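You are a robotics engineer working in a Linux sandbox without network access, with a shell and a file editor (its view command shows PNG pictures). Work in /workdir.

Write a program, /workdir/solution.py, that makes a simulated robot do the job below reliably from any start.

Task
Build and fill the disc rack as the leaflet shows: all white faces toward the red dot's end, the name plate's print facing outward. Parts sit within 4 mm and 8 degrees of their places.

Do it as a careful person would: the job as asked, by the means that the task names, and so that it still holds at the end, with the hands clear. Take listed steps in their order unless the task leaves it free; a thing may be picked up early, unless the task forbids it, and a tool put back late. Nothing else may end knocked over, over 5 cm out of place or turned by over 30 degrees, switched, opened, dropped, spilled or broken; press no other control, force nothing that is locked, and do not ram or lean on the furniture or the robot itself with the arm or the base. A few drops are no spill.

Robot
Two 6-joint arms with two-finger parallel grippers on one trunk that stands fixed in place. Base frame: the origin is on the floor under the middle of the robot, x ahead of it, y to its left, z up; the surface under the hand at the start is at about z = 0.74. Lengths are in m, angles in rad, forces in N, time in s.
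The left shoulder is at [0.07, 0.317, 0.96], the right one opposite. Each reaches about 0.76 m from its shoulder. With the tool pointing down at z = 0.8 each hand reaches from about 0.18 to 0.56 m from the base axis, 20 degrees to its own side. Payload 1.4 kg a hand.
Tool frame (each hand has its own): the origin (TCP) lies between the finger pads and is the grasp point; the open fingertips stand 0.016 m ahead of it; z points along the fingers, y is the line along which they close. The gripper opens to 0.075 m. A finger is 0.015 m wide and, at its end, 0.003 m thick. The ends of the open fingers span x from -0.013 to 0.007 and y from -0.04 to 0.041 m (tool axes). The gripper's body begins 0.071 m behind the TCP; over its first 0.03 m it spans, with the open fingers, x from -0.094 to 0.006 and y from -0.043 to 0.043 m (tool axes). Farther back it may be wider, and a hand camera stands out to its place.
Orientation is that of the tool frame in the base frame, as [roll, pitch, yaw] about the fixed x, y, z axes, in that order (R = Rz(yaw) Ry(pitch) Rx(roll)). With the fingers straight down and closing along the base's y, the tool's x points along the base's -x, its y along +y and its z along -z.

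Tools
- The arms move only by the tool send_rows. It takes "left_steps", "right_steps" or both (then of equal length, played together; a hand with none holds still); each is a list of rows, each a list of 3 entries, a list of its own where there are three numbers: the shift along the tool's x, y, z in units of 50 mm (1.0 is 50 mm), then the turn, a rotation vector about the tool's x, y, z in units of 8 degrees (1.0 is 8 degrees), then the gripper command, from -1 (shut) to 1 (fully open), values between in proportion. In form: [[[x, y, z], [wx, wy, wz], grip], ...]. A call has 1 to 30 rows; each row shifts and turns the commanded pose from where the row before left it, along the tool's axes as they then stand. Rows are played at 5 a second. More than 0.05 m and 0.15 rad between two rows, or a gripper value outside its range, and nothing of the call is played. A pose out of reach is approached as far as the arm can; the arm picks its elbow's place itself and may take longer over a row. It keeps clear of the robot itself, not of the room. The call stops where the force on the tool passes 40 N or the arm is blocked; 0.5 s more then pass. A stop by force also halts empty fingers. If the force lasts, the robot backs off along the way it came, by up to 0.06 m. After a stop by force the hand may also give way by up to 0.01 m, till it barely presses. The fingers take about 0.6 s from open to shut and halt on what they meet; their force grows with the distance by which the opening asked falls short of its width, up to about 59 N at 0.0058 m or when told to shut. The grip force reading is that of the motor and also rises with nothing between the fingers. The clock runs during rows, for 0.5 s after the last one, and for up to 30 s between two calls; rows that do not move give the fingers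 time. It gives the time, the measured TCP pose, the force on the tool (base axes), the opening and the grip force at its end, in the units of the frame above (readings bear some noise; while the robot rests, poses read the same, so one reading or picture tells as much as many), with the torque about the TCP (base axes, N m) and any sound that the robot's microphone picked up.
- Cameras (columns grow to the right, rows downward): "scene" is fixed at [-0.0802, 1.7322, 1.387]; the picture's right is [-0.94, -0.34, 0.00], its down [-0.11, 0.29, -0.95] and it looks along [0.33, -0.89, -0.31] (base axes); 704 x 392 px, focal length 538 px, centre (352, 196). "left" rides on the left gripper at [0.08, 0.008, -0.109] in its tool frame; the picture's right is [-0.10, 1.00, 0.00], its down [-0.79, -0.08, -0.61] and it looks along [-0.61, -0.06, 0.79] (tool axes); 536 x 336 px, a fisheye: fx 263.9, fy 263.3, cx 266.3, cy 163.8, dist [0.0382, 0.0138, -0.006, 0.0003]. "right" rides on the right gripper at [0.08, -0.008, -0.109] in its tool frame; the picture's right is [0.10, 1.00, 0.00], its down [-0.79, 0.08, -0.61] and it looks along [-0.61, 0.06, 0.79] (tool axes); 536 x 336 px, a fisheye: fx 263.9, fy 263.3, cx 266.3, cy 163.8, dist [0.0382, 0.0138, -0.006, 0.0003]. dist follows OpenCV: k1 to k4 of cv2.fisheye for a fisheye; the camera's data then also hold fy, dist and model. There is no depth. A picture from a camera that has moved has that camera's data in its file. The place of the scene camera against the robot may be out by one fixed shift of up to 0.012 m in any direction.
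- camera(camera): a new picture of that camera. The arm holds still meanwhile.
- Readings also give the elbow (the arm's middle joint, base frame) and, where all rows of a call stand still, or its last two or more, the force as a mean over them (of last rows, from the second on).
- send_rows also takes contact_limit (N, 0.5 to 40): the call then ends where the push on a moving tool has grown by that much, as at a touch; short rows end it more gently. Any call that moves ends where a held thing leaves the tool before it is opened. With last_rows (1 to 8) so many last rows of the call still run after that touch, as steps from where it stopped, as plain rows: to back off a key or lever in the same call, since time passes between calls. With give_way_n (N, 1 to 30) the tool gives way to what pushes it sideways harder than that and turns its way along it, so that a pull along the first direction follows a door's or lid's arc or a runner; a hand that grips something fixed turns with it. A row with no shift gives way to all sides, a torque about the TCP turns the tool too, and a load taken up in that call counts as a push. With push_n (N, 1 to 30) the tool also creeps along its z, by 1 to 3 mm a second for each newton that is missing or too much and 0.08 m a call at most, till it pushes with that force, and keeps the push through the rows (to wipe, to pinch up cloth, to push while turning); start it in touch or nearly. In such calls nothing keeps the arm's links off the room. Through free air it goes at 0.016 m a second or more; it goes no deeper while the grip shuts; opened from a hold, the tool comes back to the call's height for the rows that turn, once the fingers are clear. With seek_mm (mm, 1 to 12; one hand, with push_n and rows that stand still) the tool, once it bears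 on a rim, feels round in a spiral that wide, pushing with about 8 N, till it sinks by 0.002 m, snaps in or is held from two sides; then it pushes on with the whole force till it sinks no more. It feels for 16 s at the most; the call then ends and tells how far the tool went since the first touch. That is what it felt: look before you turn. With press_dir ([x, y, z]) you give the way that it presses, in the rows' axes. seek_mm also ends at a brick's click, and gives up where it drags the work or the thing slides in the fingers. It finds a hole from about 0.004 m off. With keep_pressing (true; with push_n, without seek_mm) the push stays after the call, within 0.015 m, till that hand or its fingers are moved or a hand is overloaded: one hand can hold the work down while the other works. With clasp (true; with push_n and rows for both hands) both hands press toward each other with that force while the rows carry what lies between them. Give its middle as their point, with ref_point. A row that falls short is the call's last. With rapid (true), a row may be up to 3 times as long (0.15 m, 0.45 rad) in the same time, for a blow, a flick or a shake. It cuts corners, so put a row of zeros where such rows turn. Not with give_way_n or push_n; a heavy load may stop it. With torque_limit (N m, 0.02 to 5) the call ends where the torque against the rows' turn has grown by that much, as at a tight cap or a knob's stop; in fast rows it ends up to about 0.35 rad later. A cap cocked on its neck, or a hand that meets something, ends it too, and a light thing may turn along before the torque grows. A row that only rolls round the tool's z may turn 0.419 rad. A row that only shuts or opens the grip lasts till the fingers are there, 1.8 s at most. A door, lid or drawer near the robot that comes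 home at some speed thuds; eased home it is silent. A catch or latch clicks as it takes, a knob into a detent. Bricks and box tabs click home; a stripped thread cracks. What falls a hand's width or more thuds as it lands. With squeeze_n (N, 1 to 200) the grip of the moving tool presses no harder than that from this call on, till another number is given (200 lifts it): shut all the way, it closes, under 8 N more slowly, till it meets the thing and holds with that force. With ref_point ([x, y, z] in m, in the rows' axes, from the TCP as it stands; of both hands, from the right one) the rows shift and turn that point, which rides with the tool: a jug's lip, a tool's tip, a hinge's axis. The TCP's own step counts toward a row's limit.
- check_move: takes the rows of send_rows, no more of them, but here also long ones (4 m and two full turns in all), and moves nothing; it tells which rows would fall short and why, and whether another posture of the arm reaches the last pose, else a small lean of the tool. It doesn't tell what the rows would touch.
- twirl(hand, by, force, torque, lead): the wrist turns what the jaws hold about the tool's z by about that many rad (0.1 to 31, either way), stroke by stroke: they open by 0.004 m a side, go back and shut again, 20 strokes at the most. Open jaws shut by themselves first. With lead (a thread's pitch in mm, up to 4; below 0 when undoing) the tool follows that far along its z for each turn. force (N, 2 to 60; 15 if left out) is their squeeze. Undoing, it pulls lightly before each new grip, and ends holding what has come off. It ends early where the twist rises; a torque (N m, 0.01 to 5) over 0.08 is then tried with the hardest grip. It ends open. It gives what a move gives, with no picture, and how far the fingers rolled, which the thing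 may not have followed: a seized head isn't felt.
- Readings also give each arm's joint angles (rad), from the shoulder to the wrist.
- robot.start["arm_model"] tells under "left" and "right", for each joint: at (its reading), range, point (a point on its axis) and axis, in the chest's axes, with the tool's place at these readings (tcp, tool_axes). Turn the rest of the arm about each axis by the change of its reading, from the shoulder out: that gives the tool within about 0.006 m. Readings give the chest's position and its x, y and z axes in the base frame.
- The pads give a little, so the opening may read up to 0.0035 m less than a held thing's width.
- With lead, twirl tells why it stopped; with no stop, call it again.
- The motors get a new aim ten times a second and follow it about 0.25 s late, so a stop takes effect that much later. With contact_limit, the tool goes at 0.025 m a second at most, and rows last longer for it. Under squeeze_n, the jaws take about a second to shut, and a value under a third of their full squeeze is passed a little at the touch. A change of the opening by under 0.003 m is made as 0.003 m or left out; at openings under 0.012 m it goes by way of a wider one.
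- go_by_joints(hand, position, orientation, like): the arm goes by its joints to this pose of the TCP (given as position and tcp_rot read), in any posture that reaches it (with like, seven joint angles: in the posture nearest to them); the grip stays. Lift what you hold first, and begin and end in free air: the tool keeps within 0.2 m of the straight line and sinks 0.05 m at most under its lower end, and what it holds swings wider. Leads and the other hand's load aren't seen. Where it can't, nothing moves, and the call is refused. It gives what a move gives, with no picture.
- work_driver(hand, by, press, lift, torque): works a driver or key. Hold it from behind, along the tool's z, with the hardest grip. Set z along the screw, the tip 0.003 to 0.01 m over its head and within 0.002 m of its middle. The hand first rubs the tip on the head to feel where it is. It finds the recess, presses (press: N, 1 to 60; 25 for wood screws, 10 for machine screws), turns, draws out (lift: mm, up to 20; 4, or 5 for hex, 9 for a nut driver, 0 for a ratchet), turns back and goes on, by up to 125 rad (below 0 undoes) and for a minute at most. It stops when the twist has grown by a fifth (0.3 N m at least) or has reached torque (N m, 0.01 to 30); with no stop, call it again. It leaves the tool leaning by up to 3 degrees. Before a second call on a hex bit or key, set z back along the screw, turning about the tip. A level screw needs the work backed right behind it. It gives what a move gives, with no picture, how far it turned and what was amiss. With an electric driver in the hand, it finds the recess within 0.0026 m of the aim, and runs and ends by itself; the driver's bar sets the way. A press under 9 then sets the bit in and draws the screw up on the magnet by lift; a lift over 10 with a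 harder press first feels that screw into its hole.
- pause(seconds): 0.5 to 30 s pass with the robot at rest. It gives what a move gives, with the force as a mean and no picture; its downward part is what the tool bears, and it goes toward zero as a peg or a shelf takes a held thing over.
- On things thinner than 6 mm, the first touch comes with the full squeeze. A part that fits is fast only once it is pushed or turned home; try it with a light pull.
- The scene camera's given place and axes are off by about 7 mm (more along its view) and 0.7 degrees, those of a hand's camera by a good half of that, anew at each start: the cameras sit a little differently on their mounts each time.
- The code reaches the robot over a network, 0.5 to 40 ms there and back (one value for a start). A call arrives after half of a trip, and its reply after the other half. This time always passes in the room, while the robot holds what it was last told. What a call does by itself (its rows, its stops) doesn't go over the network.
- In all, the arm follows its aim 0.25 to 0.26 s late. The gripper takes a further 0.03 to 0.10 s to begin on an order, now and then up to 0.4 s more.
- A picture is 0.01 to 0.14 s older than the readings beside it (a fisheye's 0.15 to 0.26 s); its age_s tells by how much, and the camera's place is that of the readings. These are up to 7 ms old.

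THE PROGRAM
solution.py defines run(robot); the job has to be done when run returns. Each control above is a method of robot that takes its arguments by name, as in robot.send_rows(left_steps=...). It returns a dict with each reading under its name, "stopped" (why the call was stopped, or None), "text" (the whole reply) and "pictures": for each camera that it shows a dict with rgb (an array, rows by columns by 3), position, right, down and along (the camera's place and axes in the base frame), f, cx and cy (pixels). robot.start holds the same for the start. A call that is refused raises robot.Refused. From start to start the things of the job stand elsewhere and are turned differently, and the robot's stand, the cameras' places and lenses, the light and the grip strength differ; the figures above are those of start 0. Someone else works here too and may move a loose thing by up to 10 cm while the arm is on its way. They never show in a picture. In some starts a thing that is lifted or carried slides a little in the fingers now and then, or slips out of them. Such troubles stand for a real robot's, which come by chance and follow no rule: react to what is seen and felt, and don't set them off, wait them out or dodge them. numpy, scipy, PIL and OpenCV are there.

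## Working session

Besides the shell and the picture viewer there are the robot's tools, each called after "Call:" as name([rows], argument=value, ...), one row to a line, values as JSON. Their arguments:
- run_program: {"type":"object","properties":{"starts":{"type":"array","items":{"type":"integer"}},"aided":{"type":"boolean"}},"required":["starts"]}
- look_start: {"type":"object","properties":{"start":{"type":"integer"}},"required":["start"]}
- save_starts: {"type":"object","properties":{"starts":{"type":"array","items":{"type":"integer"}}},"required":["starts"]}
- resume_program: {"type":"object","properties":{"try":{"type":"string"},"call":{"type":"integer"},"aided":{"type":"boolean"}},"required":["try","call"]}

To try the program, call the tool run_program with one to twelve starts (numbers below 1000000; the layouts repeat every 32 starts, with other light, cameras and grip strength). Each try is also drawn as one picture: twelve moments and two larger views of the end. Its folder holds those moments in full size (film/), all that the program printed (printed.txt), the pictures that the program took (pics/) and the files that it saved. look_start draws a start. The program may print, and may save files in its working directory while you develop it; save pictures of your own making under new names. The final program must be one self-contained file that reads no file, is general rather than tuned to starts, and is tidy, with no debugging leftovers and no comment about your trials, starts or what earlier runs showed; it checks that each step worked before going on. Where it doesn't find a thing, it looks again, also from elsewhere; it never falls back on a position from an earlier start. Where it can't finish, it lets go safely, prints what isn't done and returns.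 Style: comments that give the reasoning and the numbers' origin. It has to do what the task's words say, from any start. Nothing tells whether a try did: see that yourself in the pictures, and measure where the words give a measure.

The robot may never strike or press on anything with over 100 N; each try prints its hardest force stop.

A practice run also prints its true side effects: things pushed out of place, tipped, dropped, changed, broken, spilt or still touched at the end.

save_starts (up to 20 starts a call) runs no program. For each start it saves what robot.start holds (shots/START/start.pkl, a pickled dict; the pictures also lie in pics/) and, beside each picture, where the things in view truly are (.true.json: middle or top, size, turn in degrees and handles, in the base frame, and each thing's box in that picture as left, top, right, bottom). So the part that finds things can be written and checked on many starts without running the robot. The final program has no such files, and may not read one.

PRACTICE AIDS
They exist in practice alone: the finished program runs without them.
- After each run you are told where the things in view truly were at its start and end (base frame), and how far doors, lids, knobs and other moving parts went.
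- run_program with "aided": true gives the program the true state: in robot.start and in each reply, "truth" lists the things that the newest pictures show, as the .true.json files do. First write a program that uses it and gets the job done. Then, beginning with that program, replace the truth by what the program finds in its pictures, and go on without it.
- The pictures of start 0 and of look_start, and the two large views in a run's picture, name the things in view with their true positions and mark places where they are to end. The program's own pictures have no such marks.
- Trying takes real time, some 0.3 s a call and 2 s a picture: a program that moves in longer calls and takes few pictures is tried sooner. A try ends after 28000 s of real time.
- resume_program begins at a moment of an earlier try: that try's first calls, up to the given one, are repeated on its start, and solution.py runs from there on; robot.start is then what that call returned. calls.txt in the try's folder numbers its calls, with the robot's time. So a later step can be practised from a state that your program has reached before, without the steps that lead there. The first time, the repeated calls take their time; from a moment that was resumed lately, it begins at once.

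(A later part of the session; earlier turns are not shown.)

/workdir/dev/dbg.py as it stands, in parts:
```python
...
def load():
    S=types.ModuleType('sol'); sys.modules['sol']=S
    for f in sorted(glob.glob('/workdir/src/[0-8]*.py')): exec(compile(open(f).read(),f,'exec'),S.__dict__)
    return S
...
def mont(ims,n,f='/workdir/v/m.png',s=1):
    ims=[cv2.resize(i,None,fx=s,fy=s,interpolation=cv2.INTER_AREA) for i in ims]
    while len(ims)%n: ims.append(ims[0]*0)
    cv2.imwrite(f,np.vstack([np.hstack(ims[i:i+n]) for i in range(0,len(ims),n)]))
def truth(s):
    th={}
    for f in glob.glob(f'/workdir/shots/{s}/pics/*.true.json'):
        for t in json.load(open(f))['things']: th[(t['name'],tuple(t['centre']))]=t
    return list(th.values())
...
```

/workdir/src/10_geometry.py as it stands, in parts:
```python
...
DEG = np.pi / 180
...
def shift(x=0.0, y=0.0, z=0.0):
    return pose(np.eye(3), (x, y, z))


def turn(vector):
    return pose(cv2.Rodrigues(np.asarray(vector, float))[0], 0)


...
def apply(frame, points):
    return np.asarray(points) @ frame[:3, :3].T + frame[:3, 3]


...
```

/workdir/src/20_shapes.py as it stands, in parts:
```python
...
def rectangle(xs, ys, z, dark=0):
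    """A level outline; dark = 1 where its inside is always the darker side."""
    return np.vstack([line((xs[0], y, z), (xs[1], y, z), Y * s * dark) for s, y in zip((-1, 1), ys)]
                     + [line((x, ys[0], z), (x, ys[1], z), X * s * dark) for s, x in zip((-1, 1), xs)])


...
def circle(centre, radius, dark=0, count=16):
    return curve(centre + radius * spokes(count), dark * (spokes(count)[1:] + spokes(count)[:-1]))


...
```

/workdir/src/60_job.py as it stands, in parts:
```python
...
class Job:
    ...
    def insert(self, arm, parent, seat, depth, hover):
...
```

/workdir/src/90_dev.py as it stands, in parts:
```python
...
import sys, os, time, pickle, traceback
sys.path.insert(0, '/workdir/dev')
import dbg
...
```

```bash
cd /workdir && cat src/60_job.py
```

```text
# ---------------------------------------------------------------------------------------------
# The job
# ---------------------------------------------------------------------------------------------

HALF_TURNS = [shift(), turn(Z * np.pi)]
PITCHES = np.arange(-25, 51, 5) * DEG
STRAIGHT_IN = [(2,), (1,), (0,), (-1.5,), (-3,), (-5,), (-7,)]
CORNER_FIRST = [(1, -3, 1), (-0.5, -3, 1), (-2, -3, 1), (-4, -3, 1), (-4.3, 0, 1), (-4.3, 3, 1), (-4.3, 5, 1),
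                (-4.5, 5, 0.8), (-5, 5, 0.6), (-6, 5, 0.4), (-7, 4, 0.2), (-8, 2, 0), (-8, 0, 0)]


class Job:
    def __init__(self, robot):
        self.belief = belief = Belief()
        self.left, self.right = Arm(robot, belief, "left"), Arm(robot, belief, "right")
        Body(belief, "shelf", Shelf()).put(None, shift())
        self.plinth = Body(belief, "plinth", Plinth())
        self.rail = Body(belief, "rail", Rail())
        self.holder = Body(belief, "holder", Holder())
        self.plate = Body(belief, "name plate", Slab((4, 80, 30), 0.3))
        self.dividers = [Body(belief, f"divider {k + 1}", Slab((8, 30, 42), 0.7)) for k in range(7)]
        self.discs = [Body(belief, f"disc {k + 1}", Disc()) for k in range(8)]
        for part, home in zip(self.dividers + [self.plate], DIVIDER_HOMES + [PLATE_HOME]):
            part.put(self.holder, shift(*np.array(home) * MM) @ turn(-Z * np.pi / 2 * (part is self.plate)), doubt((0.4, 0.4, 0.1), 1))
        for arm in (self.left, self.right):
            arm.view(robot.start["pictures"][arm.name]).fit([arm.hand])

    # -- finding things

    def overlook(self, arm, spot):
        """A picture of this spot of the bench from 0.33 m up. Near-shut fingers hide the least."""
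        way = np.array(spot[:2]) - arm.base[:2]
        out = np.clip(length(way) - 0.05, 0.25, 0.42)
        pitch = np.interp(length(way), (0.2, 0.45, 0.7), (-15, 0, 20)) * DEG
        goal = hand_at((*arm.base[:2] + way * out / length(way), TABLE + 0.21), np.arctan2(way[1], way[0]), pitch)
        arm.travel(goal, None if arm.load() else 0.015)
        arm.move(rest=2)
        return arm.view()

    def survey(self):
        things = [self.plinth, self.holder, self.rail]
        for spot in ((0.45, 0.3), (0.3, 0.25), (0.45, 0.08), (0.45, 0.5), (0.55, -0.1)):
            if all(thing.known() for thing in things):
                return
            view = self.overlook(self.left, spot)
            view.fit([self.left.hand])
            for thing in things:
                view.fit(thing.family(), 0.7) if thing.known() else view.search(thing)
        if not all(thing.known() for thing in things):
            raise Setback("not found: " + ", ".join(t.name for t in things if not t.known()))

    def sight(self, arm, body, bent=0.6):
        view, root, load = arm.view(bent=bent), body.root(), arm.load()
        if root.parent is None:
            root.may_have_slid(2.5, 0.8)
        if not (view.fit(root.family(), need=0.65 if root.parent is None else 0.45)
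                or root.parent is None and root not in self.discs and view.search(root)):
            raise Setback(f"the {root.name} is not where it was")
        if load:
            self.check_grip(view, load)
        return view

    def check_grip(self, view, part):
        before = self.belief.save()
        part.put(part.parent, part.gripped, in_fingers(part.gripped, 0.5))
        firm, as_gripped = view.fit([part], need=0.1), self.belief.save()
        self.belief.restore(before)
        part.put(part.parent, part.gripped, in_fingers(part.gripped, 3))
        if firm < 0.75 and view.fit([part], need=firm + 0.18):
            NOTE("SLID", part.name, inverse(part.gripped) @ part.state)
            part.gripped = part.state
        else:
            self.belief.restore(as_gripped)

    def spot_discs(self):
        loose = [disc for disc in self.discs if disc.parent is None]
        for disc in loose:
            disc.put(None, None)
        for spot in ((0.42, -0.08), (0.6, -0.2), (0.25, -0.15), (0.5, 0.1)):
            view = self.overlook(self.right, spot)
            view.fit([self.right.hand])
            view.fit(self.plinth.family(), need=0.75)
            for place in view.sightings(Disc, 12):
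                unseen = [disc for disc in loose if not disc.known()]
                if unseen:
                    view.recognise(unseen[0], [place @ guise for guise in Disc.guises], need=0.7)
            if loose[0].known():
                NOTE("discs", *[d.world()[:3, [3, 0]].ravel()[[0, 2, 5]] for d in loose if d.known()])
                return
        raise Setback("no more discs are to be seen")

    # -- handling

    def aim(self, arm, body, place, within):
        """Bring the tool, or the part that it holds, to a place in the body's frame, by sight."""
        def goal():
            return body.world() @ place @ inverse(arm.load().state if arm.load() else shift())

        for _ in range(4):
            if length((goal() - arm.world())[:3, 3]) > 0.08:
                arm.travel(goal())
            arm.settle(goal(), 0.8 * within)
            view = self.sight(arm, body)
            NOTE("aim", body.name, inverse(arm.world()) @ goal())
            if arm.misses(goal()) < within:
                break
        return view

    def plan(self, arm, part, grips, opening, parent, seats, pick=True):
        options = []
        for (cost, grip), (more, seat) in product(grips, seats):
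            poses = [part.world() @ grip] * pick + [parent.world() @ seat @ grip]
            slack = min(arm.slack(shift(z=z) @ tool) for tool in poses for z in (0, 0.05))
            if slack > 0:
                options.append((cost + more + 3 * max(0, 0.35 - slack), poses, grip, seat))
        for _, poses, grip, seat in sorted(options, key=lambda option: option[0]):
            if arm.clearance(poses, opening, ignore=[part, self.left.hand, self.right.hand]).min() > -3 * MM:
                return grip, seat
        raise Setback(f"no way to reach the {part.name} and its place")

    def close_on(self, arm, part, grip, width):
        arm.move(opening=0, rest=3)
        if not width - 4 * MM < arm.opening < width + 2 * MM:
            raise Setback(f"the fingers shut to {arm.opening / MM:.0f} mm on the {part.name}")
        miss = inverse(arm.world()) @ part.world() @ grip
        held = shift(miss[0, 3], 0, miss[2, 3]) @ turn(Y * turn_of(miss)) @ inverse(grip)
        part.gripped = held
        part.put(arm, held, in_fingers(held, 0.5))

    def take(self, arm, part, grip, width, opening, hover):
        arm.asked_opening = opening
        up = part.world()[2, :3]
        self.aim(arm, part, shift(*up * hover) @ grip, (opening - width) / 4)
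        self.aim(arm, part, grip, 1.5 * MM)
        self.close_on(arm, part, grip, width)
        arm.rise(0.04, stride=0.012)

    def insert(self, arm, parent, seat, depth, hover):
        part = arm.load()
        across = abs((seat @ inverse(part.state))[:3, 1]).round()
        along = np.cross(Z, across)
        along *= np.sign(along @ (seat @ inverse(part.state))[:3, 0])  # toward the camera
        corner, tilt, way_in = np.zeros(3), 0.0, STRAIGHT_IN
        if isinstance(part.shape, Slab):
            _, width, height = part.shape.size
            corner, tilt, way_in = seat[:3, 3] + along * width / 2 - Z * height / 2, 6.5 * MM / width, CORNER_FIRST

        def station(height_mm, wallward_mm=0.0, tilted=0.0):
            return (shift(*corner + Z * depth + (Z * height_mm + along * wallward_mm) * MM)
                    @ turn(np.cross(Z, along) * tilt * tilted) @ shift(*-corner) @ seat)

        def sunk(name):
            self.sight(arm, parent, bent=2.5)
            lead = apply(inverse(parent.world()) @ part.world() @ inverse(seat), corner) - corner
            NOTE(name, part.name, np.array([lead @ across, -lead @ along, lead[2] - depth]) / MM, turn_of(inverse(seat) @ inverse(parent.world()) @ part.world()) / DEG, arm.force, (part.state - part.gripped)[:3, 3] / MM)
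            return depth - lead[2]

        self.aim(arm, parent, shift(z=hover) @ station(*way_in[0]), 6 * MM)
        for attempt in range(14):
            stray = 0.12 * MM * attempt * (np.cos(2.4 * attempt) * across + np.sin(2.4 * attempt) * (Z if tilt else along))
            self.aim(arm, parent, shift(*stray + 2 * MM * Z) @ station(*way_in[0]), 1.3 * MM)
            arm.move(*(parent.world() @ shift(*stray) @ station(*row) @ inverse(part.state) for row in way_in), rest=1)
            if sunk("A") > 3.5 * MM:
                break
            arm.rise(0.014)
        else:
            raise Setback(f"the {part.name} does not go in")
        arm.move(parent.world() @ seat @ inverse(part.state), stride=0.004, rest=1)
        sunk("C")
        arm.move(opening=34 * MM if part is self.rail else arm.opening + 6.5 * MM, rest=2)
        part.put(parent, seat, doubt(0.4, 0.7))
        arm.rise(0.035, stride=0.012)

    def lying_grip(self, arm, disc):
        options = []
        place = disc.world()[:3, 3]
        for yaw, pitch in product(np.arange(-180, 180, 15) * DEG, np.arange(15, 46, 5) * DEG):
            tool = hand_at((*place[:2], TABLE + (1 + 4.5 * np.sin(pitch)) * MM), yaw, pitch)
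            slack = min(arm.slack(shift(z=z) @ tool) for z in (-0.005, 0.05))
            if slack > 0:
                roll = abs(joints_for(arm.base, tool)[5])
                options.append((abs(pitch - 20 * DEG) + 0.2 * roll + 3 * max(0, 0.35 - slack), yaw, tool))
        for _, yaw, tool in sorted(options, key=lambda option: option[0]):
            if arm.clearance([tool], 64 * MM, ignore=[disc, self.left.hand, self.right.hand])[0] > -2 * MM:
                face, heel = Z * np.sign(disc.world()[2, 0]), turn(Z * yaw)[:3, 0]
                disc.put(None, pose(np.c_[face, np.cross(heel, face), heel], place))
                disc.may_have_slid(6, 0)
                return inverse(disc.world()) @ tool
        return None

    def hand_over(self, giver, taker, grip):
        part = giver.load()
        given = inverse(part.state)
        face = np.sign(given[0, 2])  # turns the part so that the giver is above it
        flat = pose(np.c_[-Z * face, Y * face, X], 0)
        options = []
        for spot, yaw, tilt, roll in product(((0.32, 0, 0.88), (0.38, -0.04, 0.9), (0.3, -0.1, 0.88), (0.34, 0, 0.96)),
                                             range(-180, 180, 20), (-60, -45, -30), (-25, 0, 25)):
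            place = shift(*spot) @ turn(Z * yaw * DEG) @ turn(Y * tilt * DEG) @ turn(X * roll * DEG) @ flat
            slack = giver.slack(place @ given)
            if slack > 0.1:
                slack = min(slack, *(taker.slack(place @ grip @ shift(z=z)) for z in (0, -0.06)))
                options.append((-min(slack, 0.4) + spot[2] + 0.1 * abs(roll * DEG), place))
        for cost, place in sorted(options, key=lambda option: option[0]):
            if min(arm.clearance([place @ hold], 0.064, ignore=[part, giver.hand, taker.hand])[0]
                   for arm, hold in ((giver, given), (taker, grip))) > 0.015:
                break
        NOTE("meet", cost, place[:3, 3], joints_for(giver.base, place @ given) / DEG, joints_for(taker.base, place @ grip) / DEG)
        giver.travel(place @ given)
        giver.move(rest=1)
        self.check_grip(giver.view(), part)
        NOTE("given", part.state @ given)
        taker.asked_opening = 30 * MM
        self.aim(taker, part, shift(face * 0.035) @ grip @ shift(z=-0.055), 15 * MM)
        self.aim(taker, part, grip @ shift(z=-0.028), 4 * MM)
        self.aim(taker, part, grip, 1.5 * MM)
        self.close_on(taker, part, grip, part.shape.size[0])
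        giver.move(opening=giver.opening + 20 * MM, rest=2)
        giver.move(shift(*-part.world()[:3, 2] * 0.04) @ giver.world() @ shift(z=-0.04), stride=0.02)

    # -- the leaflet's steps

    def mount_rail(self):
        grips = [(abs(pitch - 12 * DEG), turn(Z * yaw) @ hand_at((-8 * MM * (1 - pitch / (22 * DEG)), 0, 10 * MM), 0, pitch))
                 for yaw in (-np.pi / 2, np.pi / 2) for pitch in PITCHES if pitch >= 0]
        seats = [(0, shift(0, 18 * MM, 28 * MM) @ flip) for flip in HALF_TURNS]
        grip, seat = self.plan(self.left, self.rail, grips, 35 * MM, self.plinth, seats)
        self.left.asked_opening = 34 * MM
        self.aim(self.left, self.rail, shift(z=0.06) @ grip, 6 * MM)
        self.take(self.left, self.rail, grip, 30 * MM, 34 * MM, 18 * MM)
        self.insert(self.left, self.plinth, seat, 14 * MM, 20 * MM)
        self.rail.put(self.plinth, seats[0][1], doubt((0.5, 0.5, 0.1), (0.1, 0.1, 0.3)))

    def set_divider(self, part, x):
        seats = [(0, shift(x * MM, 0, 27 * MM) @ flip) for flip in HALF_TURNS]
        grip, seat = self.plan(self.left, part, top_grips(part, 13), 14 * MM, self.rail, seats)
        self.take(self.left, part, grip, 8 * MM, 26 * MM, 30 * MM)
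        self.insert(self.left, self.rail, seat, 18 * MM, 36 * MM)

    def stand_disc(self, x):
        lying = [disc for disc in self.discs if disc.known() and disc.parent is None]
        if not lying:
            self.spot_discs()
            lying = [disc for disc in self.discs if disc.known() and disc.parent is None]
        disc = min(lying, key=lambda disc: length(disc.world()[:3, 3] - self.right.base))
        self.take(self.right, disc, self.lying_grip(self.right, disc), 44 * MM, 64 * MM, 35 * MM)
        seats = [(abs(spin) / 2, shift(x * MM, 0, 41 * MM) @ turn(Z * np.pi) @ turn(X * spin))
                 for spin in np.arange(-45, 46, 5) * DEG]
        grips = [(0, turn(Z * yaw) @ hand_at((-2 * MM, 0, 9 * MM))) for yaw in (-np.pi / 2, np.pi / 2)]
        grip, seat = self.plan(self.left, disc, grips, 14 * MM, self.rail, seats, pick=False)
        self.hand_over(self.right, self.left, grip)
        self.insert(self.left, self.rail, seat, 29 * MM, 27 * MM)

    def set_plate(self):
        seats = [(0, shift(0, -42 * MM, 34 * MM) @ turn(-Z * np.pi / 2))]
        grip, seat = self.plan(self.left, self.plate, top_grips(self.plate, 11), 14 * MM, self.plinth, seats)
        self.take(self.left, self.plate, grip, 4 * MM, 24 * MM, 40 * MM)
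        self.insert(self.left, self.plinth, seat, 9 * MM, 30 * MM)


def in_fingers(held, slip_mm):
    closing = abs(held[1, :3]).round()
    return doubt(np.where(closing, 0.2, slip_mm), np.where(closing, 1.5 * slip_mm, 0.4))


def top_grips(part, bite_mm):
    return [(abs(pitch - 5 * DEG), hand_at(Z * (part.shape.size[2] / 2 - bite_mm * MM), yaw, pitch))
            for yaw in (-np.pi / 2, np.pi / 2) for pitch in PITCHES]


def run(robot):
    job = Job(robot)
    job.right.travel(hand_at((0.3, -0.35, 0.95)))
    job.survey()
    job.mount_rail()
    for part, x in zip(job.dividers, POCKETS):
        job.set_divider(part, x)
    for x in GAPS:
        job.left.travel(hand_at((0.35, 0.32, 0.92)))
        job.stand_disc(x)
    job.set_plate()
```

```bash
cd /workdir && cat build.sh && cat src/10_geometry.py src/20_shapes.py
```

```text
#!/bin/sh
# build.sh [final]: join the parts into solution.py; without "final" the logging hooks are appended
cd /workdir
if [ "$1" = final ]; then cat src/[0-8]*.py | grep -v '^ *NOTE(' > solution.py; else cat src/*.py > solution.py; fi
python3 -m py_compile solution.py && wc -l solution.py
"""Build and fill the disc rack in the leaflet's order: rail, dividers, discs, name plate.

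The parts fit with about a millimetre of play, while the arms' readings are out by several
millimetres and degrees. So every grasp and every insertion is aimed through the hand camera:
edge models of the parts are fitted to the picture, and one Kalman filter turns these fits into
the places of the parts and the errors of the arms. The last millimetre is found by touch.

Poses are 4 x 4 matrices. Lengths are in metres and angles in radians, unless written with MM
or DEG. The parts' sizes were measured in hand camera pictures.
"""
from itertools import product
from types import SimpleNamespace

import cv2
import numpy as np
from scipy.linalg import block_diag
from scipy.spatial import ConvexHull
from scipy.spatial.transform import Rotation

MM = 1e-3
DEG = np.pi / 180
TABLE = 0.74  # height of the bench, from the robot's description
X, Y, Z = np.eye(3)


class Setback(Exception):
    """A step did not work out; the text says what was seen or felt."""


# ---------------------------------------------------------------------------------------------
# Poses
# ---------------------------------------------------------------------------------------------

def pose(rotation, place):
    matrix = np.eye(4)
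    matrix[:3, :3], matrix[:3, 3] = rotation, place
    return matrix


def shift(x=0.0, y=0.0, z=0.0):
    return pose(np.eye(3), (x, y, z))


def turn(vector):
    return pose(cv2.Rodrigues(np.asarray(vector, float))[0], 0)


def turn_of(frame):
    return Rotation.from_matrix(frame[:3, :3]).as_rotvec()


def inverse(frame):
    return pose(frame[:3, :3].T, -frame[:3, :3].T @ frame[:3, 3])


def apply(frame, points):
    return np.asarray(points) @ frame[:3, :3].T + frame[:3, 3]


def length(vectors):
    return np.linalg.norm(vectors, axis=-1)


def blend(start, end, share):
    """The pose that lies this share of the straight way from start to end."""
    step = inverse(start) @ end
    return start @ shift(*step[:3, 3] * share) @ turn(turn_of(step) * share)


# The middle of the fingertips' end faces in the tool frame (robot's description; the faces
# span x from -2 to 7 mm, and from there a heel slopes back at 45 degrees).
FINGERTIP = np.array([2.5, 0, 16]) * MM


def hand_at(tip, yaw=0.0, pitch=0.0, lean=0.0):
    """The tool pose with the fingertips at tip. Without angles the fingers point down and close
    along y; pitch swings them toward +x about the closing line, lean tilts that line."""
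    return (shift(*tip) @ turn(Z * yaw) @ turn(X * lean) @ turn(Y * (np.pi - pitch))
            @ shift(*-FINGERTIP))


# ---------------------------------------------------------------------------------------------
# Kinematics, with the link lengths and joint ranges of robot.start["arm_model"]
# ---------------------------------------------------------------------------------------------

SHOULDER, UPPER_ARM, FOREARM, WRIST = 0.02, 0.264, 0.2523, 0.074
WRIST_TO_TOOL = shift(0.044, 0, 0.1663)
JOINT_AXES = np.array([Z, Y, Y, Y, X, Z])
# The elbow is counted from the stretched arm, and kept 0.2 rad bent: beyond that it gains only
# 3 mm of reach and loses control of it.
JOINT_MIN = np.array([-2.58, -1.535, 0.2, -1.295, -1.535, -2.059])
JOINT_MAX = np.array([2.58, 2.059, 2.814, 1.775, 1.535, 2.059])
LINKS = [shift(), shift(SHOULDER), shift(z=UPPER_ARM), shift(z=FOREARM), shift(z=WRIST), shift()]


def chain(base, joints):
    """The frames of the six joints, and last that of the tool."""
    frames = [shift(*base)]
    for link, axis, angle in zip(LINKS, JOINT_AXES, joints):
        frames.append(frames[-1] @ link @ turn(axis * angle))
    return frames[1:] + [frames[-1] @ WRIST_TO_TOOL]


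def joints_for(base, tool):
    """The joint angles for a tool pose; they leave their ranges where it is out of reach."""
    wrist = (tool @ inverse(WRIST_TO_TOOL))[:3, 3] - base
    swing = np.arctan2(wrist[1], wrist[0])
    local = turn(-Z * swing) @ tool
    slope = np.arctan2(local[0, 2], local[2, 2]) % (2 * np.pi)
    out = length(wrist[:2]) - SHOULDER - WRIST * np.sin(slope)
    up = wrist[2] - WRIST * np.cos(slope)
    cosine = (out ** 2 + up ** 2 - UPPER_ARM ** 2 - FOREARM ** 2) / (2 * UPPER_ARM * FOREARM)
    elbow = np.arccos(np.clip(cosine, -1, 1))
    shoulder = np.arctan2(out, up) - np.arctan2(FOREARM * np.sin(elbow),
                                                UPPER_ARM + FOREARM * np.cos(elbow))
    return np.array([swing, shoulder, elbow, slope - shoulder - elbow,
                     -np.arcsin(np.clip(local[1, 2], -1, 1)), np.arctan2(local[1, 0], local[1, 1])])


# ---------------------------------------------------------------------------------------------
# Shapes. All figures of this section are millimetres. An edge is a run of samples, each a row
# of: its point, the stretch of edge that it stands for, and the direction toward the brighter
# side (zero where that depends on the light).
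# ---------------------------------------------------------------------------------------------

class Solid:
    """A convex piece of a thing: it hides what is behind it, and the hands keep off it."""

    def __init__(self, corners):
        self.corners = np.array(corners, float) * MM
        self.planes = np.unique(ConvexHull(self.corners).equations.round(6), axis=0)

    def heights(self, points):
        """How far the points lie outside each face."""
        return points @ self.planes[:, :3].T + self.planes[:, 3]

    def hides(self, points, eye, grown):
        near, far = self.heights(points) - grown, self.heights(eye) - grown
        drop = near - far + 1e-12
        enters = np.where(drop > 0, near / drop, 0).max(1, initial=0)
        leaves = np.where(drop < 0, near / drop, 1).min(1, initial=1)
        return enters < leaves


def box(xs, ys, zs):
    return Solid(list(product(xs, ys, zs)))


def span(middle, width):
    return middle - width / 2, middle + width / 2


def curve(points, bright=0.0):
    points = np.asarray(points, float) * MM
    middles = (points[1:] + points[:-1]) / 2
    return np.hstack([middles, np.diff(points, axis=0), np.broadcast_to(bright, middles.shape)])


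def line(start, end, bright=0.0):
    """Samples about 4 mm apart; the blurred last millimetre at each corner is left out."""
    start, way = np.array(start, float), np.subtract(end, start)
    inset = min(0.2, 1 / length(way))
    shares = np.linspace(inset, 1 - inset, 4 + int(length(way) / 5))
    return curve(start + shares[:, None] * way, bright)


def rectangle(xs, ys, z, dark=0):
    """A level outline; dark = 1 where its inside is always the darker side."""
    return np.vstack([line((xs[0], y, z), (xs[1], y, z), Y * s * dark) for s, y in zip((-1, 1), ys)]
                     + [line((x, ys[0], z), (x, ys[1], z), X * s * dark) for s, x in zip((-1, 1), xs)])


def box_edges(xs, ys, zs):
    return np.vstack([rectangle(xs, ys, z) for z in zs]
                     + [line((x, y, zs[0]), (x, y, zs[1])) for x, y in product(xs, ys)])


def spokes(count):
    angles = np.linspace(0, 2 * np.pi, count + 1)
    return np.c_[np.cos(angles), np.sin(angles), 0 * angles]


def circle(centre, radius, dark=0, count=16):
    return curve(centre + radius * spokes(count), dark * (spokes(count)[1:] + spokes(count)[:-1]))


def silhouette(rim, facing, eye):
    """Of a rim that is dark inside, the part that stands against the background; facing is 1 for
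    a top rim and -1 for a bottom one. Where two faces of one dull colour meet, nothing shows."""
    toward = eye - rim[:, :3]
    return rim[((toward * rim[:, 6:]).sum(1) > 0) != (toward[:, 2] * facing > 0)]


def patch(xs, ys):
    """Points that fill a rectangle, for the plan views by which lost things are found."""
    return np.array(list(product(np.arange(xs[0], xs[1] + 0.1, 2), np.arange(ys[0], ys[1] + 0.1, 2))))


def surround(half_x, half_y):
    points = patch(span(0, 2 * half_x + 32), span(0, 2 * half_y + 32))
    return points[(abs(points) > [half_x + 4, half_y + 4]).any(1)]


class Shape:
    """solids and outline describe a thing. Seen from above at the given height, it shows its
    tint at the points inside and not at those outside; yaws are the turns worth trying."""
    solids = []
    likeness, apart, rivals = 0.4, 40, 2
    grown = -0.2  # solids are taken a hair smaller when hiding, or they'd hide their own edges

    def edges(self, eye):
        return self.outline


class Plinth(Shape):
    """The red dot is at -x, the slot for the name plate at -y, which is outward."""
    solids = [box(span(0, 279.2), span(0, 109.2), (0, 27.4))] + [
        box(span(x, 6), span(18, 6), (27, 42)) for x in (-104, 104)]
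    outline = np.vstack([box_edges(span(0, 279.2), span(0, 109.2), (0.4, 27.4)),
                         rectangle(span(0, 82), span(-42, 5), 28, dark=1),
                         circle((-123, -36, 28), 8.2)])
    tint, height, yaws = "red", 22, range(0, 180, 6)
    inside, outside = patch(span(0, 272), span(0, 104)), surround(140, 55)
    guises = [turn(Z * 0), turn(Z * np.pi)]


PITCH = 19.5  # of the rail's pockets, and so of the gaps between the dividers
POCKETS = PITCH * np.arange(-3, 4)
GAPS = PITCH * np.arange(-3.5, 4)


def pocket_edges(x):
    """A pocket is 9 by 31 mm; the ribs beside it are hollowed to cradle a disc."""
    ys = np.linspace(-13.5, 13.5, 9)
    zs = 41.5 - np.sqrt(22.5 ** 2 - ys ** 2)
    return np.vstack([curve(np.c_[0 * ys + x + s * 4.5, ys, zs], X * s) for s in (-1, 1)]
                     + [line((x - 4.5, s * 15.5, 24), (x + 4.5, s * 15.5, 24), Y * s) for s in (-1, 1)])


class Rail(Shape):
    solids = ([box(span(0, 235.5), span(s * 17.6, 4.2), (0, 23.7)) for s in (-1, 1)]
              + [box(span(s * 96, 43.5), span(0, 39.5), (0, 23.7)) for s in (-1, 1)]
              + [box(span(s * 79, 8.6), span(0, 30), (23, 47.6)) for s in (-1, 1)])
    outline = np.vstack([box_edges(span(0, 235.5), span(0, 39.5), (0.2, 23.7))]
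                        + [box_edges(span(s * 79, 8.6), span(0, 30), (22, 47.6)) for s in (-1, 1)]
                        + [circle((s * 104, 0, 24), 4.7, dark=1, count=10) for s in (-1, 1)]
                        + [pocket_edges(x) for x in POCKETS])
    solids.append(box(span(0, 148), span(0, 31), (0, 18.5)))  # the ribs, taken as one
    tint, height, yaws = "shade", 20, range(0, 180, 4)
    inside = np.vstack([patch(span(x, 4), span(0, 24)) for x in POCKETS])
    outside = np.vstack([patch(span(x, 4), span(0, 24)) for x in GAPS[1:-1]])
    guises = [shift()]
    likeness, apart, rivals = 0.25, 15, 4


DIVIDER_HOMES = [(x, y, 27) for y in (-52.5, 13.5) for x in (-54, -18, 18, 54)][:7]
PLATE_HOME = (0, 67.5, 21)


class Holder(Shape):
    """The dark block in which the dividers and the name plate stand at first."""
    solids = [box(span(0, 160), span(0, 165), (0, 16))]
    tint, height, yaws = "slate", 14, range(0, 90, 6)
    inside, outside = patch(span(0, 156), span(0, 156)), surround(82, 82)
    guises = [turn(Z * quarter * np.pi / 2) for quarter in range(4)]
    pockets = ([rectangle(span(x, 10.3), span(y, 32.5), 16, dark=1) for x, y, _ in DIVIDER_HOMES]
               + [rectangle(span(0, 82.4), span(PLATE_HOME[1], 6.4), 16, dark=1)])

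    def edges(self, eye):
        return np.vstack([silhouette(rectangle(span(0, 160), span(0, 165), z, dark=1), facing, eye)
                          for z, facing in ((0, -1), (16, 1))] + self.pockets)


class Slab(Shape):
    """A divider or the name plate: origin in the middle, x through its thickness, z up as it is
    to stand. Bevels make it look smaller than it is."""

    def __init__(self, size, bevel):
        self.size = np.array(size) * MM
        self.solids = [box(*(span(0, s - bevel) for s in size))]
        edges = box_edges(*(span(0, s - bevel) for s in size))
        self.outline = np.repeat(edges, np.where(edges[:, 3], round(24 / size[0]), 1), axis=0)


class Disc(Shape):
    """Origin in the middle; the half toward +x is white, the other one black."""
    size = np.array([10, 44, 44]) * MM
    solids = [Solid(np.vstack([np.roll(21.8 * spokes(36) + Z * z, 1, 1) for z in (-4.8, 4.8)]))]
    tint, height, yaws = "grey", 7, [0]
    inside = np.vstack([r * spokes(2 * r)[:, :2] for r in range(3, 20, 2)])
    outside = np.vstack([r * spokes(2 * r)[:, :2] for r in range(28, 37, 2)])
    guises = [shift(z=5 * MM) @ turn(Y * side * np.pi / 2) for side in (-1, 1)]

    def edges(self, eye):
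        """Worked out with the disc's axis as z, and then turned round to x."""
        eye = np.roll(eye, -1)
        black, white = (silhouette(circle(Z * 4.8 * facing, 21.9, dark=1, count=36), facing, eye)
                        for facing in (-1, 1))
        white[:, 6:] = 0
        bearing, spread = np.arctan2(eye[1], eye[0]), np.arccos(min(1, 22 * MM / length(eye[:2])))
        flanks = [turn(Z * (bearing + side * spread))[:3, 0] * 22 for side in (-1, 1)]
        edges = np.vstack([black, white, curve(22.05 * spokes(36), Z)]
                          + [line(flank - 5 * Z, flank + 5 * Z) for flank in flanks] * 2)
        return np.roll(edges.reshape(-1, 3, 3), 1, 2).reshape(-1, 9)


class Shelf(Shape):
    """The robot's own beam that carries the arms, in the base frame."""
    solids = [box((-70, 160), (-450, 450), (825, 895))]


class Hand(Shape):
    """The gripper in the tool frame. BACK and HEEL trace a finger's outline as its own camera
    sees it (y counts from the pad); fitting them tells how the camera sits on its mount."""
    BACK = np.array([(6.8, 3.57, 10.1), (6.7, 4.84, 3.5), (6.55, 6.08, -2.65), (6.45, 7.35, -10.2),
                     (6.4, 9.88, -17.2), (6.4, 13.98, -26.65), (6.55, 17.3, -35.2),
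                     (6.8, 20.4, -42.9), (7.2, 22.8, -50), (7.5, 23.7, -54.4), (7.9, 24.1, -58.6)])
    HEEL = np.array([(0.8, 0.57, 17.1), (-3, -0.32, 13.9), (-7.9, -0.24, 9.6), (-15.5, -0.06, 2.5),
                     (-24.5, 0.53, -6.7), (-33, 1.1, -16.3), (-41, 1.5, -26.3)])
    SECTIONS = [((-2, 7), 3, 16), ((-28, 7), 7.4, -10), ((-72, 8), 24, -55)]  # x, thickness, z
    CASING = [box((-94, 6), (-45, 45), (-105, -62)), box((-85, 0), (-40, 40), (-200, -105))]
    CAMERA = Solid([(80 + 0.61 * back + 0.79 * up, y, -109 - 0.79 * back + 0.61 * up)
                    for back, up, y in product((4, 35), (-20, 20), (-30, 30))])
    grown = 1.5  # edges this near to the black fingers would be taken for the fingers' own

    def __init__(self, opening):
        self.half = opening / MM / 2
        self.fingers = [Solid([(x, side * (self.half + y), z) for xs, thick, z in pair
                               for x in xs for y in (0, thick)])
                        for pair in zip(self.SECTIONS, self.SECTIONS[1:]) for side in (-1, 1)]
        self.solids = self.fingers + self.CASING + [self.CAMERA]

    def edges(self, eye):
        runs = []
        for side in (-1, 1):
            end = np.array([(8.2, 0.3, 12.1), (8.2, 2.2, 12.1)])
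            for trace, bright in ((self.BACK, Y * side), (self.HEEL, -Y * side), (end, Z)):
                trace = (trace + Y * self.half) * (1, side, 1)
                runs += [line(a, b, bright) for a, b in zip(trace, trace[1:])]
        return np.vstack(runs)
```

```bash
cd /workdir; cat dev/dry.py dev/ov.py dev/raw.py dev/lg.sh dev/stat.py dev/dbg.py; ls runs | tail -30
```

```text
"""kinematic dry run of the job on saved layouts: perfect arms, no pictures"""
from dbg import *
import traceback
S=load(); from sol import *
V='-v' in sys.argv
S.NOTE=lambda *a:V and a[0] not in('aim','IN','HOME','given') and print('   ',*[brief(S,x) if getattr(x,'shape',0)==(4,4) else np.round(x,2) if not isinstance(x,str) else x for x in a])
class Rob:
    Refused=ValueError
    def __init__(s,d):
        s.start=d; s.d=dict(d); s.T={h:pose(Rotation.from_euler('xyz',d[h+'_tcp_rot']).as_matrix(),d[h+'_position']) for h in('left','right')}; s.w={'left':0,'right':0}; s.t=0; s.n=0; s.worst={}
    def camera(s,camera): s.n+=1; return dict(pictures={camera:{'x':1}})
    def send_rows(s,**k):
        for h in s.T:
            rows=k.get(h+'_steps',[]); assert len(rows)<=30
            for p,w,g in rows:
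                assert length(p)<=1 and length(w)*8*DEG<=.15 and -1<=g<=1
                s.T[h]=s.T[h]@shift(*np.array(p)*.05)@turn(np.array(w)*8*DEG); s.t+=.2
                o=(g+1)/2*.075; s.w[h]*=o<s.w[h]; s.d[h+'_opening']=max(o,s.w[h])
            s.d[h+'_position']=s.T[h][:3,3]; s.d[h+'_tcp_rot']=Rotation.from_matrix(s.T[h][:3,:3]).as_euler('xyz')
        s.t+=.5; return dict(s.d)
class FV:
    def __init__(s,camera,picture): s.camera=camera
    def fit(s,*a,**k): return .9
    support=fit
    def __getattr__(s,k): return lambda *a,**k:True
    def search(s,b):
        if not b.known(): b.put(None,W[b.name])
        return .9
    def sightings(s,shape,n): return [p for p in W['discs']]
    def recognise(s,b,places,need): b.put(None,places[int(places[0][0,3]*1e3)%2]); return .9
S.View=FV
co=Job.close_on
def close_on(self,arm,part,grip,width):
    arm.robot.w[arm.name]=width-.001; p=part.world()[:2,3]
    if part in self.discs: W['discs']=[d for d in W['discs'] if length(d[:2,3]-p)>.02]
    return co(self,arm,part,grip,width)
Job.close_on=close_on
ro=Arm.route
def route(self,goal):
    P=ro(self,goal); c=self.clearance(P,self.opening,load=self.load()).min(); sl=self.slack(goal)
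    if c<-.002 or sl<-.02: print('    route',self.name,getattr(self.load(),'name',''),'clear %.3f slack %.2f'%(c,sl),self.world()[:3,3],goal[:3,3])
    return P
Arm.route=route
for s in [int(a) for a in sys.argv[1:] if a!='-v'] or range(22):
    d=pickle.load(open(f'/workdir/shots/{s}/start.pkl','rb')); tr=truth(s)
    th=lambda n:[shift(*t['centre'][:2],.74)@turn(Z*t['yaw']*DEG) for t in tr if t['name']==n]
    W=dict(plinth=th('rack plinth')[0],rail=th('rack rail')[0],holder=th('name plate')[0]@shift(y=-.0675),discs=th('show disc'))
    rng=np.random.default_rng(s)
    while len(W['discs'])<8:
        p=shift(rng.uniform(.25,.6),rng.uniform(-.35,-.2),.74)
        if min(length(p[:2,3]-q[:2,3]) for q in W['discs'])>.08: W['discs'].append(p)
    r=Rob(d); t=time.time()
    try: S.run(r); e=''
    except Setback as x: e=str(x)
    except Exception: e=traceback.format_exc()[-500:]
    print(s,'%.0fs %d pictures, cpu %.0f'%(r.t,r.n,time.time()-t),e)
from dbg import *
# ov.py run scale cols [box=x0,y0,x1,y1] numbers...
a=sys.argv[1:]; d=sorted(glob.glob(f'/workdir/runs/*{a[0]}'))[-1]; b=(0,0,536,336)
if a[3].startswith('box='): b=tuple(map(int,a.pop(3)[4:].split(',')))
mont([cv2.imread(f'{d}/ov/{int(n):03d}.jpg')[2*b[1]:2*b[3],2*b[0]:2*b[2]] for n in a[3:]],int(a[2]),s=float(a[1]))
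from dbg import *
S=load(); from sol import *
# raw.py run scale cols [box=x0,y0,x1,y1] numbers...   (pictures without overlay, brightened)
a=sys.argv[1:]; d=sorted(glob.glob(f'/workdir/runs/*{a[0]}'))[-1]; b=(0,0,536,336)
if a[3].startswith('box='): b=tuple(map(int,a.pop(3)[4:].split(',')))
ims=[]
for n in a[3:]:
    arm,p=pickle.load(open(f'{d}/ov/{int(n):03d}.pkl','rb'))
    im=(255*(p['rgb'][b[1]:b[3],b[0]:b[2],::-1]/255.)**.75).astype(np.uint8)
    im=cv2.resize(im,None,fx=float(a[1]),fy=float(a[1]),interpolation=cv2.INTER_CUBIC); cv2.putText(im,n,(3,14),0,.5,(0,255,255)); ims.append(im)
mont(ims,int(a[2]))
#!/bin/bash
# lg.sh run pattern width
for d in /workdir/runs/$1*; do echo "== $(basename $d)"; grep -E "$2" $d/log.txt | sed 's/  */ /g; s/\[ /[/g' | cut -c1-${3:-130}; done
import sys,glob,re,numpy as np,collections
np.set_printoptions(precision=2,suppress=True,linewidth=170)
A=collections.defaultdict(list); C=collections.defaultdict(list); N=collections.defaultdict(list)
for d in sorted(glob.glob(f'/workdir/runs/{sys.argv[1]}*')):
    n=0
    for l in open(d+'/log.txt'):
        m=re.match(r'\S+ \S+ \S+ (A|C) (\w+)[^\[]*\[(.*?)\] \[(.*?)\] \[(.*?)\]',l)
        if not m: continue
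        v=np.array([float(x) for g in m.groups()[2:] for x in g.split()])
        if m[1]=='A': n+=1; A[m[2]].append(v)
        else: C[m[2]].append(v); N[m[2]].append(n); n=0
for k in A:
    a=np.array(A[k]); c=np.array(C[k]); f=a[a[:,2]>-3.5]
    print(k,'tries',np.bincount(N[k])[1:],'fail |x|>.8: %d of %d'%((abs(f[:,0])>.8).sum(),len(f)),'depth hist',np.histogram(-a[:,2],[-9,0,1,2,3,4,5,6,7,30])[0])
    if len(c): print('   home',c.mean(0)[:6],c.std(0)[:6],'zmax',np.sort(c[:,2])[-3:],'Fz max',c[:,8].max())
"""development helpers: load src parts, overlays"""
import glob, pickle, json, types, sys, os, time
os.environ.setdefault('OMP_NUM_THREADS','1')
import numpy as np, cv2
np.set_printoptions(precision=3,suppress=True,linewidth=170)
def load():
    S=types.ModuleType('sol'); sys.modules['sol']=S
    for f in sorted(glob.glob('/workdir/src/[0-8]*.py')): exec(compile(open(f).read(),f,'exec'),S.__dict__)
    return S
def overlay(view,bodies=None,s=2,text=''):
    im=cv2.resize(view.picture['rgb'][:,:,::-1],None,fx=s,fy=s,interpolation=cv2.INTER_CUBIC).copy()
    for b in bodies or [b for b in view.belief.bodies() if type(b.shape).__name__ not in('Shape','Hand','Shelf')]:
        m=view.samples([b])
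        if not len(m.pixels): continue
        o,c=view.nearest_edges(m,2)
        for u,w,r in zip(m.pixels,c,o): cv2.circle(im,tuple(((u+.5)*s*16-8).astype(int)),int(6*s),(0,255,0) if w>0 and abs(r)<1 else (255,0,255),-1,cv2.LINE_AA,4)
    cv2.putText(im,text,(5,im.shape[0]-8),0,.4*s,(0,255,255),1,cv2.LINE_AA)
    return im
def mont(ims,n,f='/workdir/v/m.png',s=1):
    ims=[cv2.resize(i,None,fx=s,fy=s,interpolation=cv2.INTER_AREA) for i in ims]
    while len(ims)%n: ims.append(ims[0]*0)
    cv2.imwrite(f,np.vstack([np.hstack(ims[i:i+n]) for i in range(0,len(ims),n)]))
def truth(s):
    th={}
    for f in glob.glob(f'/workdir/shots/{s}/pics/*.true.json'):
        for t in json.load(open(f))['things']: th[(t['name'],tuple(t['centre']))]=t
    return list(th.values())
def brief(S,T): return np.r_[T[:3,3]*1e3,S.turn_of(T)/S.DEG].round(1)
006_start17
006_start2
006_start21
007_start1
008_start1
009_start1
009_start16
010_start1
010_start16
011_start1
012_start1
013_start1
013_start16
013_start3
014_start1
015_start1
015_start16
015_start3
016_start0
016_start10
016_start11
016_start12
016_start14
016_start15
016_start2
016_start21
016_start33
016_start35
016_start48
016_start5
```

```bash
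cd /workdir && ls runs/016_start48 runs/016_start48/film; cat runs/016_start48/printed.txt | tail -20; tail -5 runs/016_start48/log.txt
```

```text
runs/016_start48:
calls.txt
film
film.png
log.txt
moves.txt
ov
pics
printed.txt
solution.py

runs/016_start48/film:
00_0s.png
01_30s.png
02_65s.png
03_91s.png
04_127s.png
05_158s.png
06_224s.png
07_282s.png
08_388s.png
09_486s.png
10_639s.png
11_681s.png
robot 680s, real 692s, cpu 53s, 186 pictures
664s c565 p182 aim name plate [ 0.2  0.9 -0.3 -0.2  0.1  0.1] hol:0.89
671s c570 p183 aim plinth [-0.1 -3.   0.9 -0.3  1.  -0.6] pli:0.85 nam:0.93
673s c573 p184 aim plinth [ 0.8  0.4 -0.  -0.1  0.2  0.2] pli:0.82 nam:0.99
677s c575 p185 A name plate [ 0.62 -0.88 -9.09] [0.78 0.54 0.39] [ 1.4 -0.2  2.5] [ 0.09 -0.04  0.07] pli:0.78 nam:0.97
678s c577 p186 C name plate [ 0.46 -0.61 -8.9 ] [ 0.73 -0.01 -0.25] [-5.3  1.4  1. ] [0.05 0.01 0.06] pli:0.82 nam:0.94
```

View /workdir/runs/016_start48/film.png

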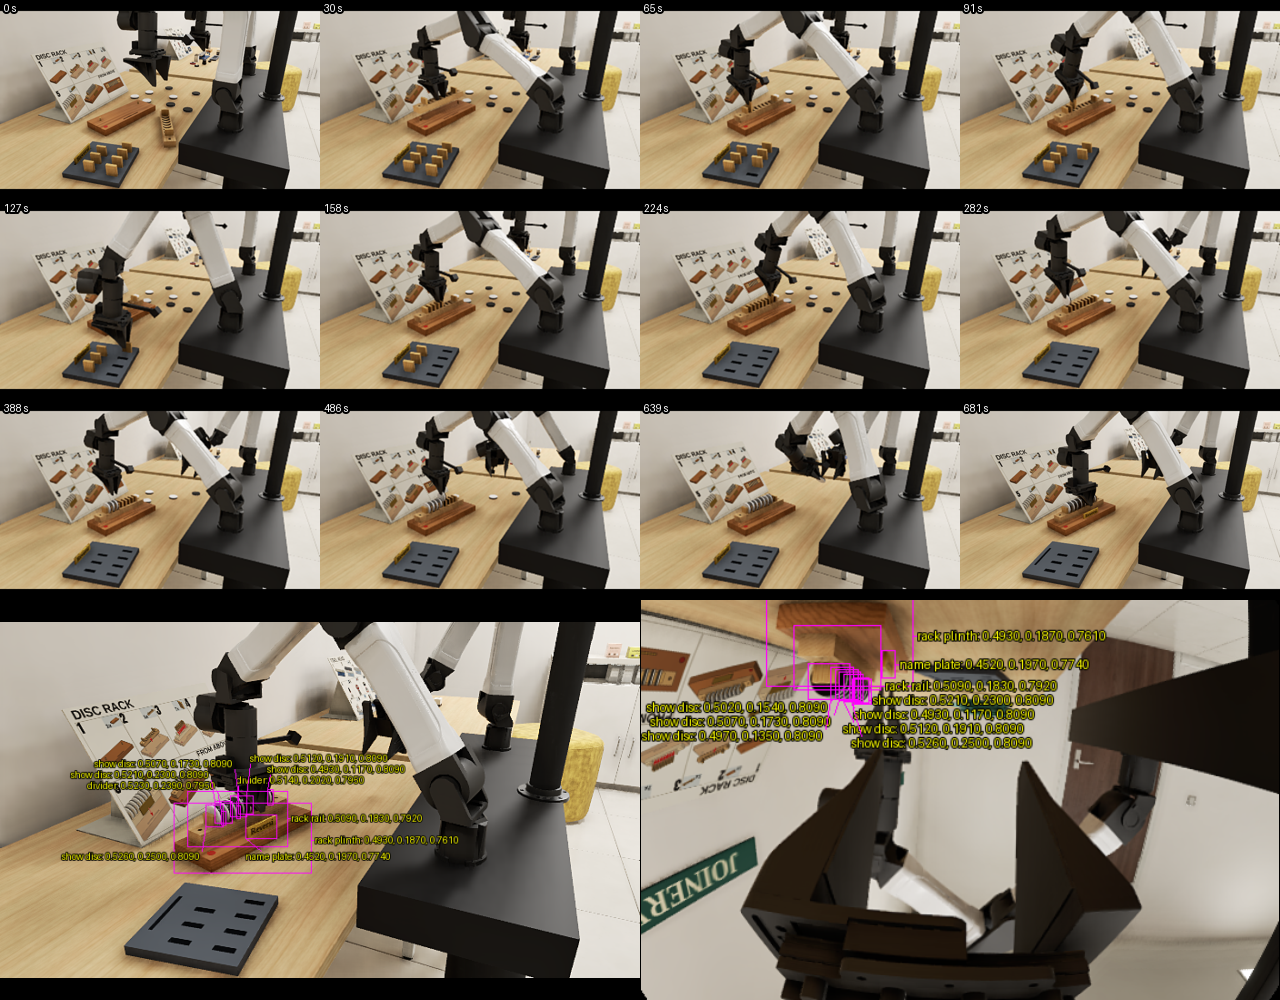

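```bash
cd /workdir && python3 -c "
import cv2,numpy as np
a=cv2.imread('runs/016_start48/film/10_639s.png'); print(a.shape)
b=cv2.imread(sorted(__import__('glob').glob('runs/016_start21/film/*'))[-2]); print(b.shape)
h,w=a.shape[:2]
f=lambda i:cv2.resize(i[int(h*.3):int(h*.85),int(w*.1):int(w*.65)],None,fx=2,fy=2,interpolation=cv2.INTER_CUBIC)
cv2.imwrite('v/m.png',np.hstack([f(a),f(b)]))
"
```

```text
(400, 640, 3)
(400, 640, 3)
```

View /workdir/v/m.png

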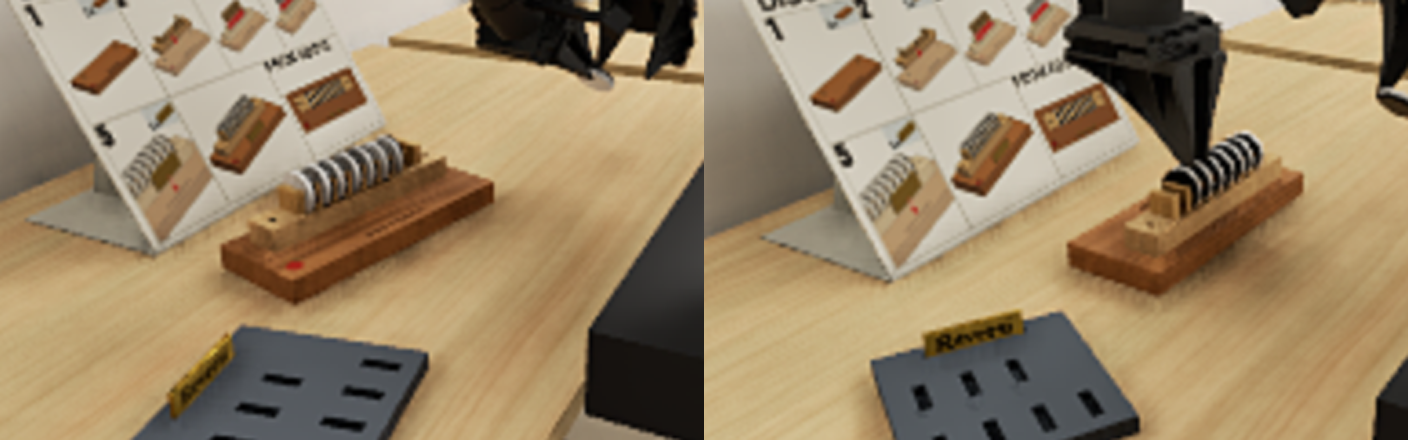

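```bash
cd /workdir && cat > dev/lay.py <<'E'
from dbg import *
S=load(); from sol import *
import matplotlib; matplotlib.use('Agg')
E
python3 - <<'E'
import sys; sys.path.insert(0,'/workdir/dev')
from dbg import *
S=load(); from sol import *
ims=[]
for s in range(22):
    tr=truth(s); im=np.full((230,330,3),255,np.uint8)
    P=lambda p:(int(175-p[1]*250),int(225-p[0]*250))
    def rect(T,a,b,c): cv2.polylines(im,[np.array([P(apply(T,(x*a/2,y*b/2,0))) for x,y in((1,1),(1,-1),(-1,-1),(-1,1))])],True,c,1,cv2.LINE_AA)
    for y,c in((.3,(200,200,255)),(-.3,(200,230,200))):
        cv2.circle(im,P((.06,y)),int(.53*250),c,1,cv2.LINE_AA); cv2.circle(im,P((.06,y)),int(.685*250),c,1,cv2.LINE_AA)
    rect(shift(.045),.23,.9,(0,0,0))
    for t in tr:
        T=shift(*t['centre'][:2],0)@turn(Z*t.get('yaw',0)*DEG); n=t['name']
        if n=='rack plinth': rect(T,.28,.11,(0,60,160)); rect(T@shift(0,-.042),.08,.004,(0,0,255))
        elif n=='rack rail': rect(T,.236,.04,(0,160,200))
        elif n=='name plate': rect(T,.08,.004,(0,0,255)); rect(T@shift(y=-.0675),.16,.165,(120,80,60))
        elif n=='show disc': cv2.circle(im,P(T[:2,3]),5,(0,0,0),1,cv2.LINE_AA)
        elif 'leaf' in n: rect(T,*t['size'][:2],(0,200,0))
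    cv2.putText(im,str(s),(3,14),0,.5,(0,0,0)); cv2.rectangle(im,(0,0),(329,229),(128,128,128)); ims.append(im)
mont(ims,5)
print({t['name'] for s in range(22) for t in truth(s)})
print([t for t in truth(18) if 'leaf' in t['name'] or 'plinth' in t['name']])
E
```

```text
{'divider', 'rack plinth', 'name plate', 'show disc', 'rack rail'}
[{'name': 'rack plinth', 'centre': [0.625, -0.082, 0.761], 'size': [0.28, 0.11, 0.042], 'yaw': 46.0, 'tilt': 0, 'foot_top_z': [0.74, 0.782], 'box': [31, 175, 131, 252]}]
```

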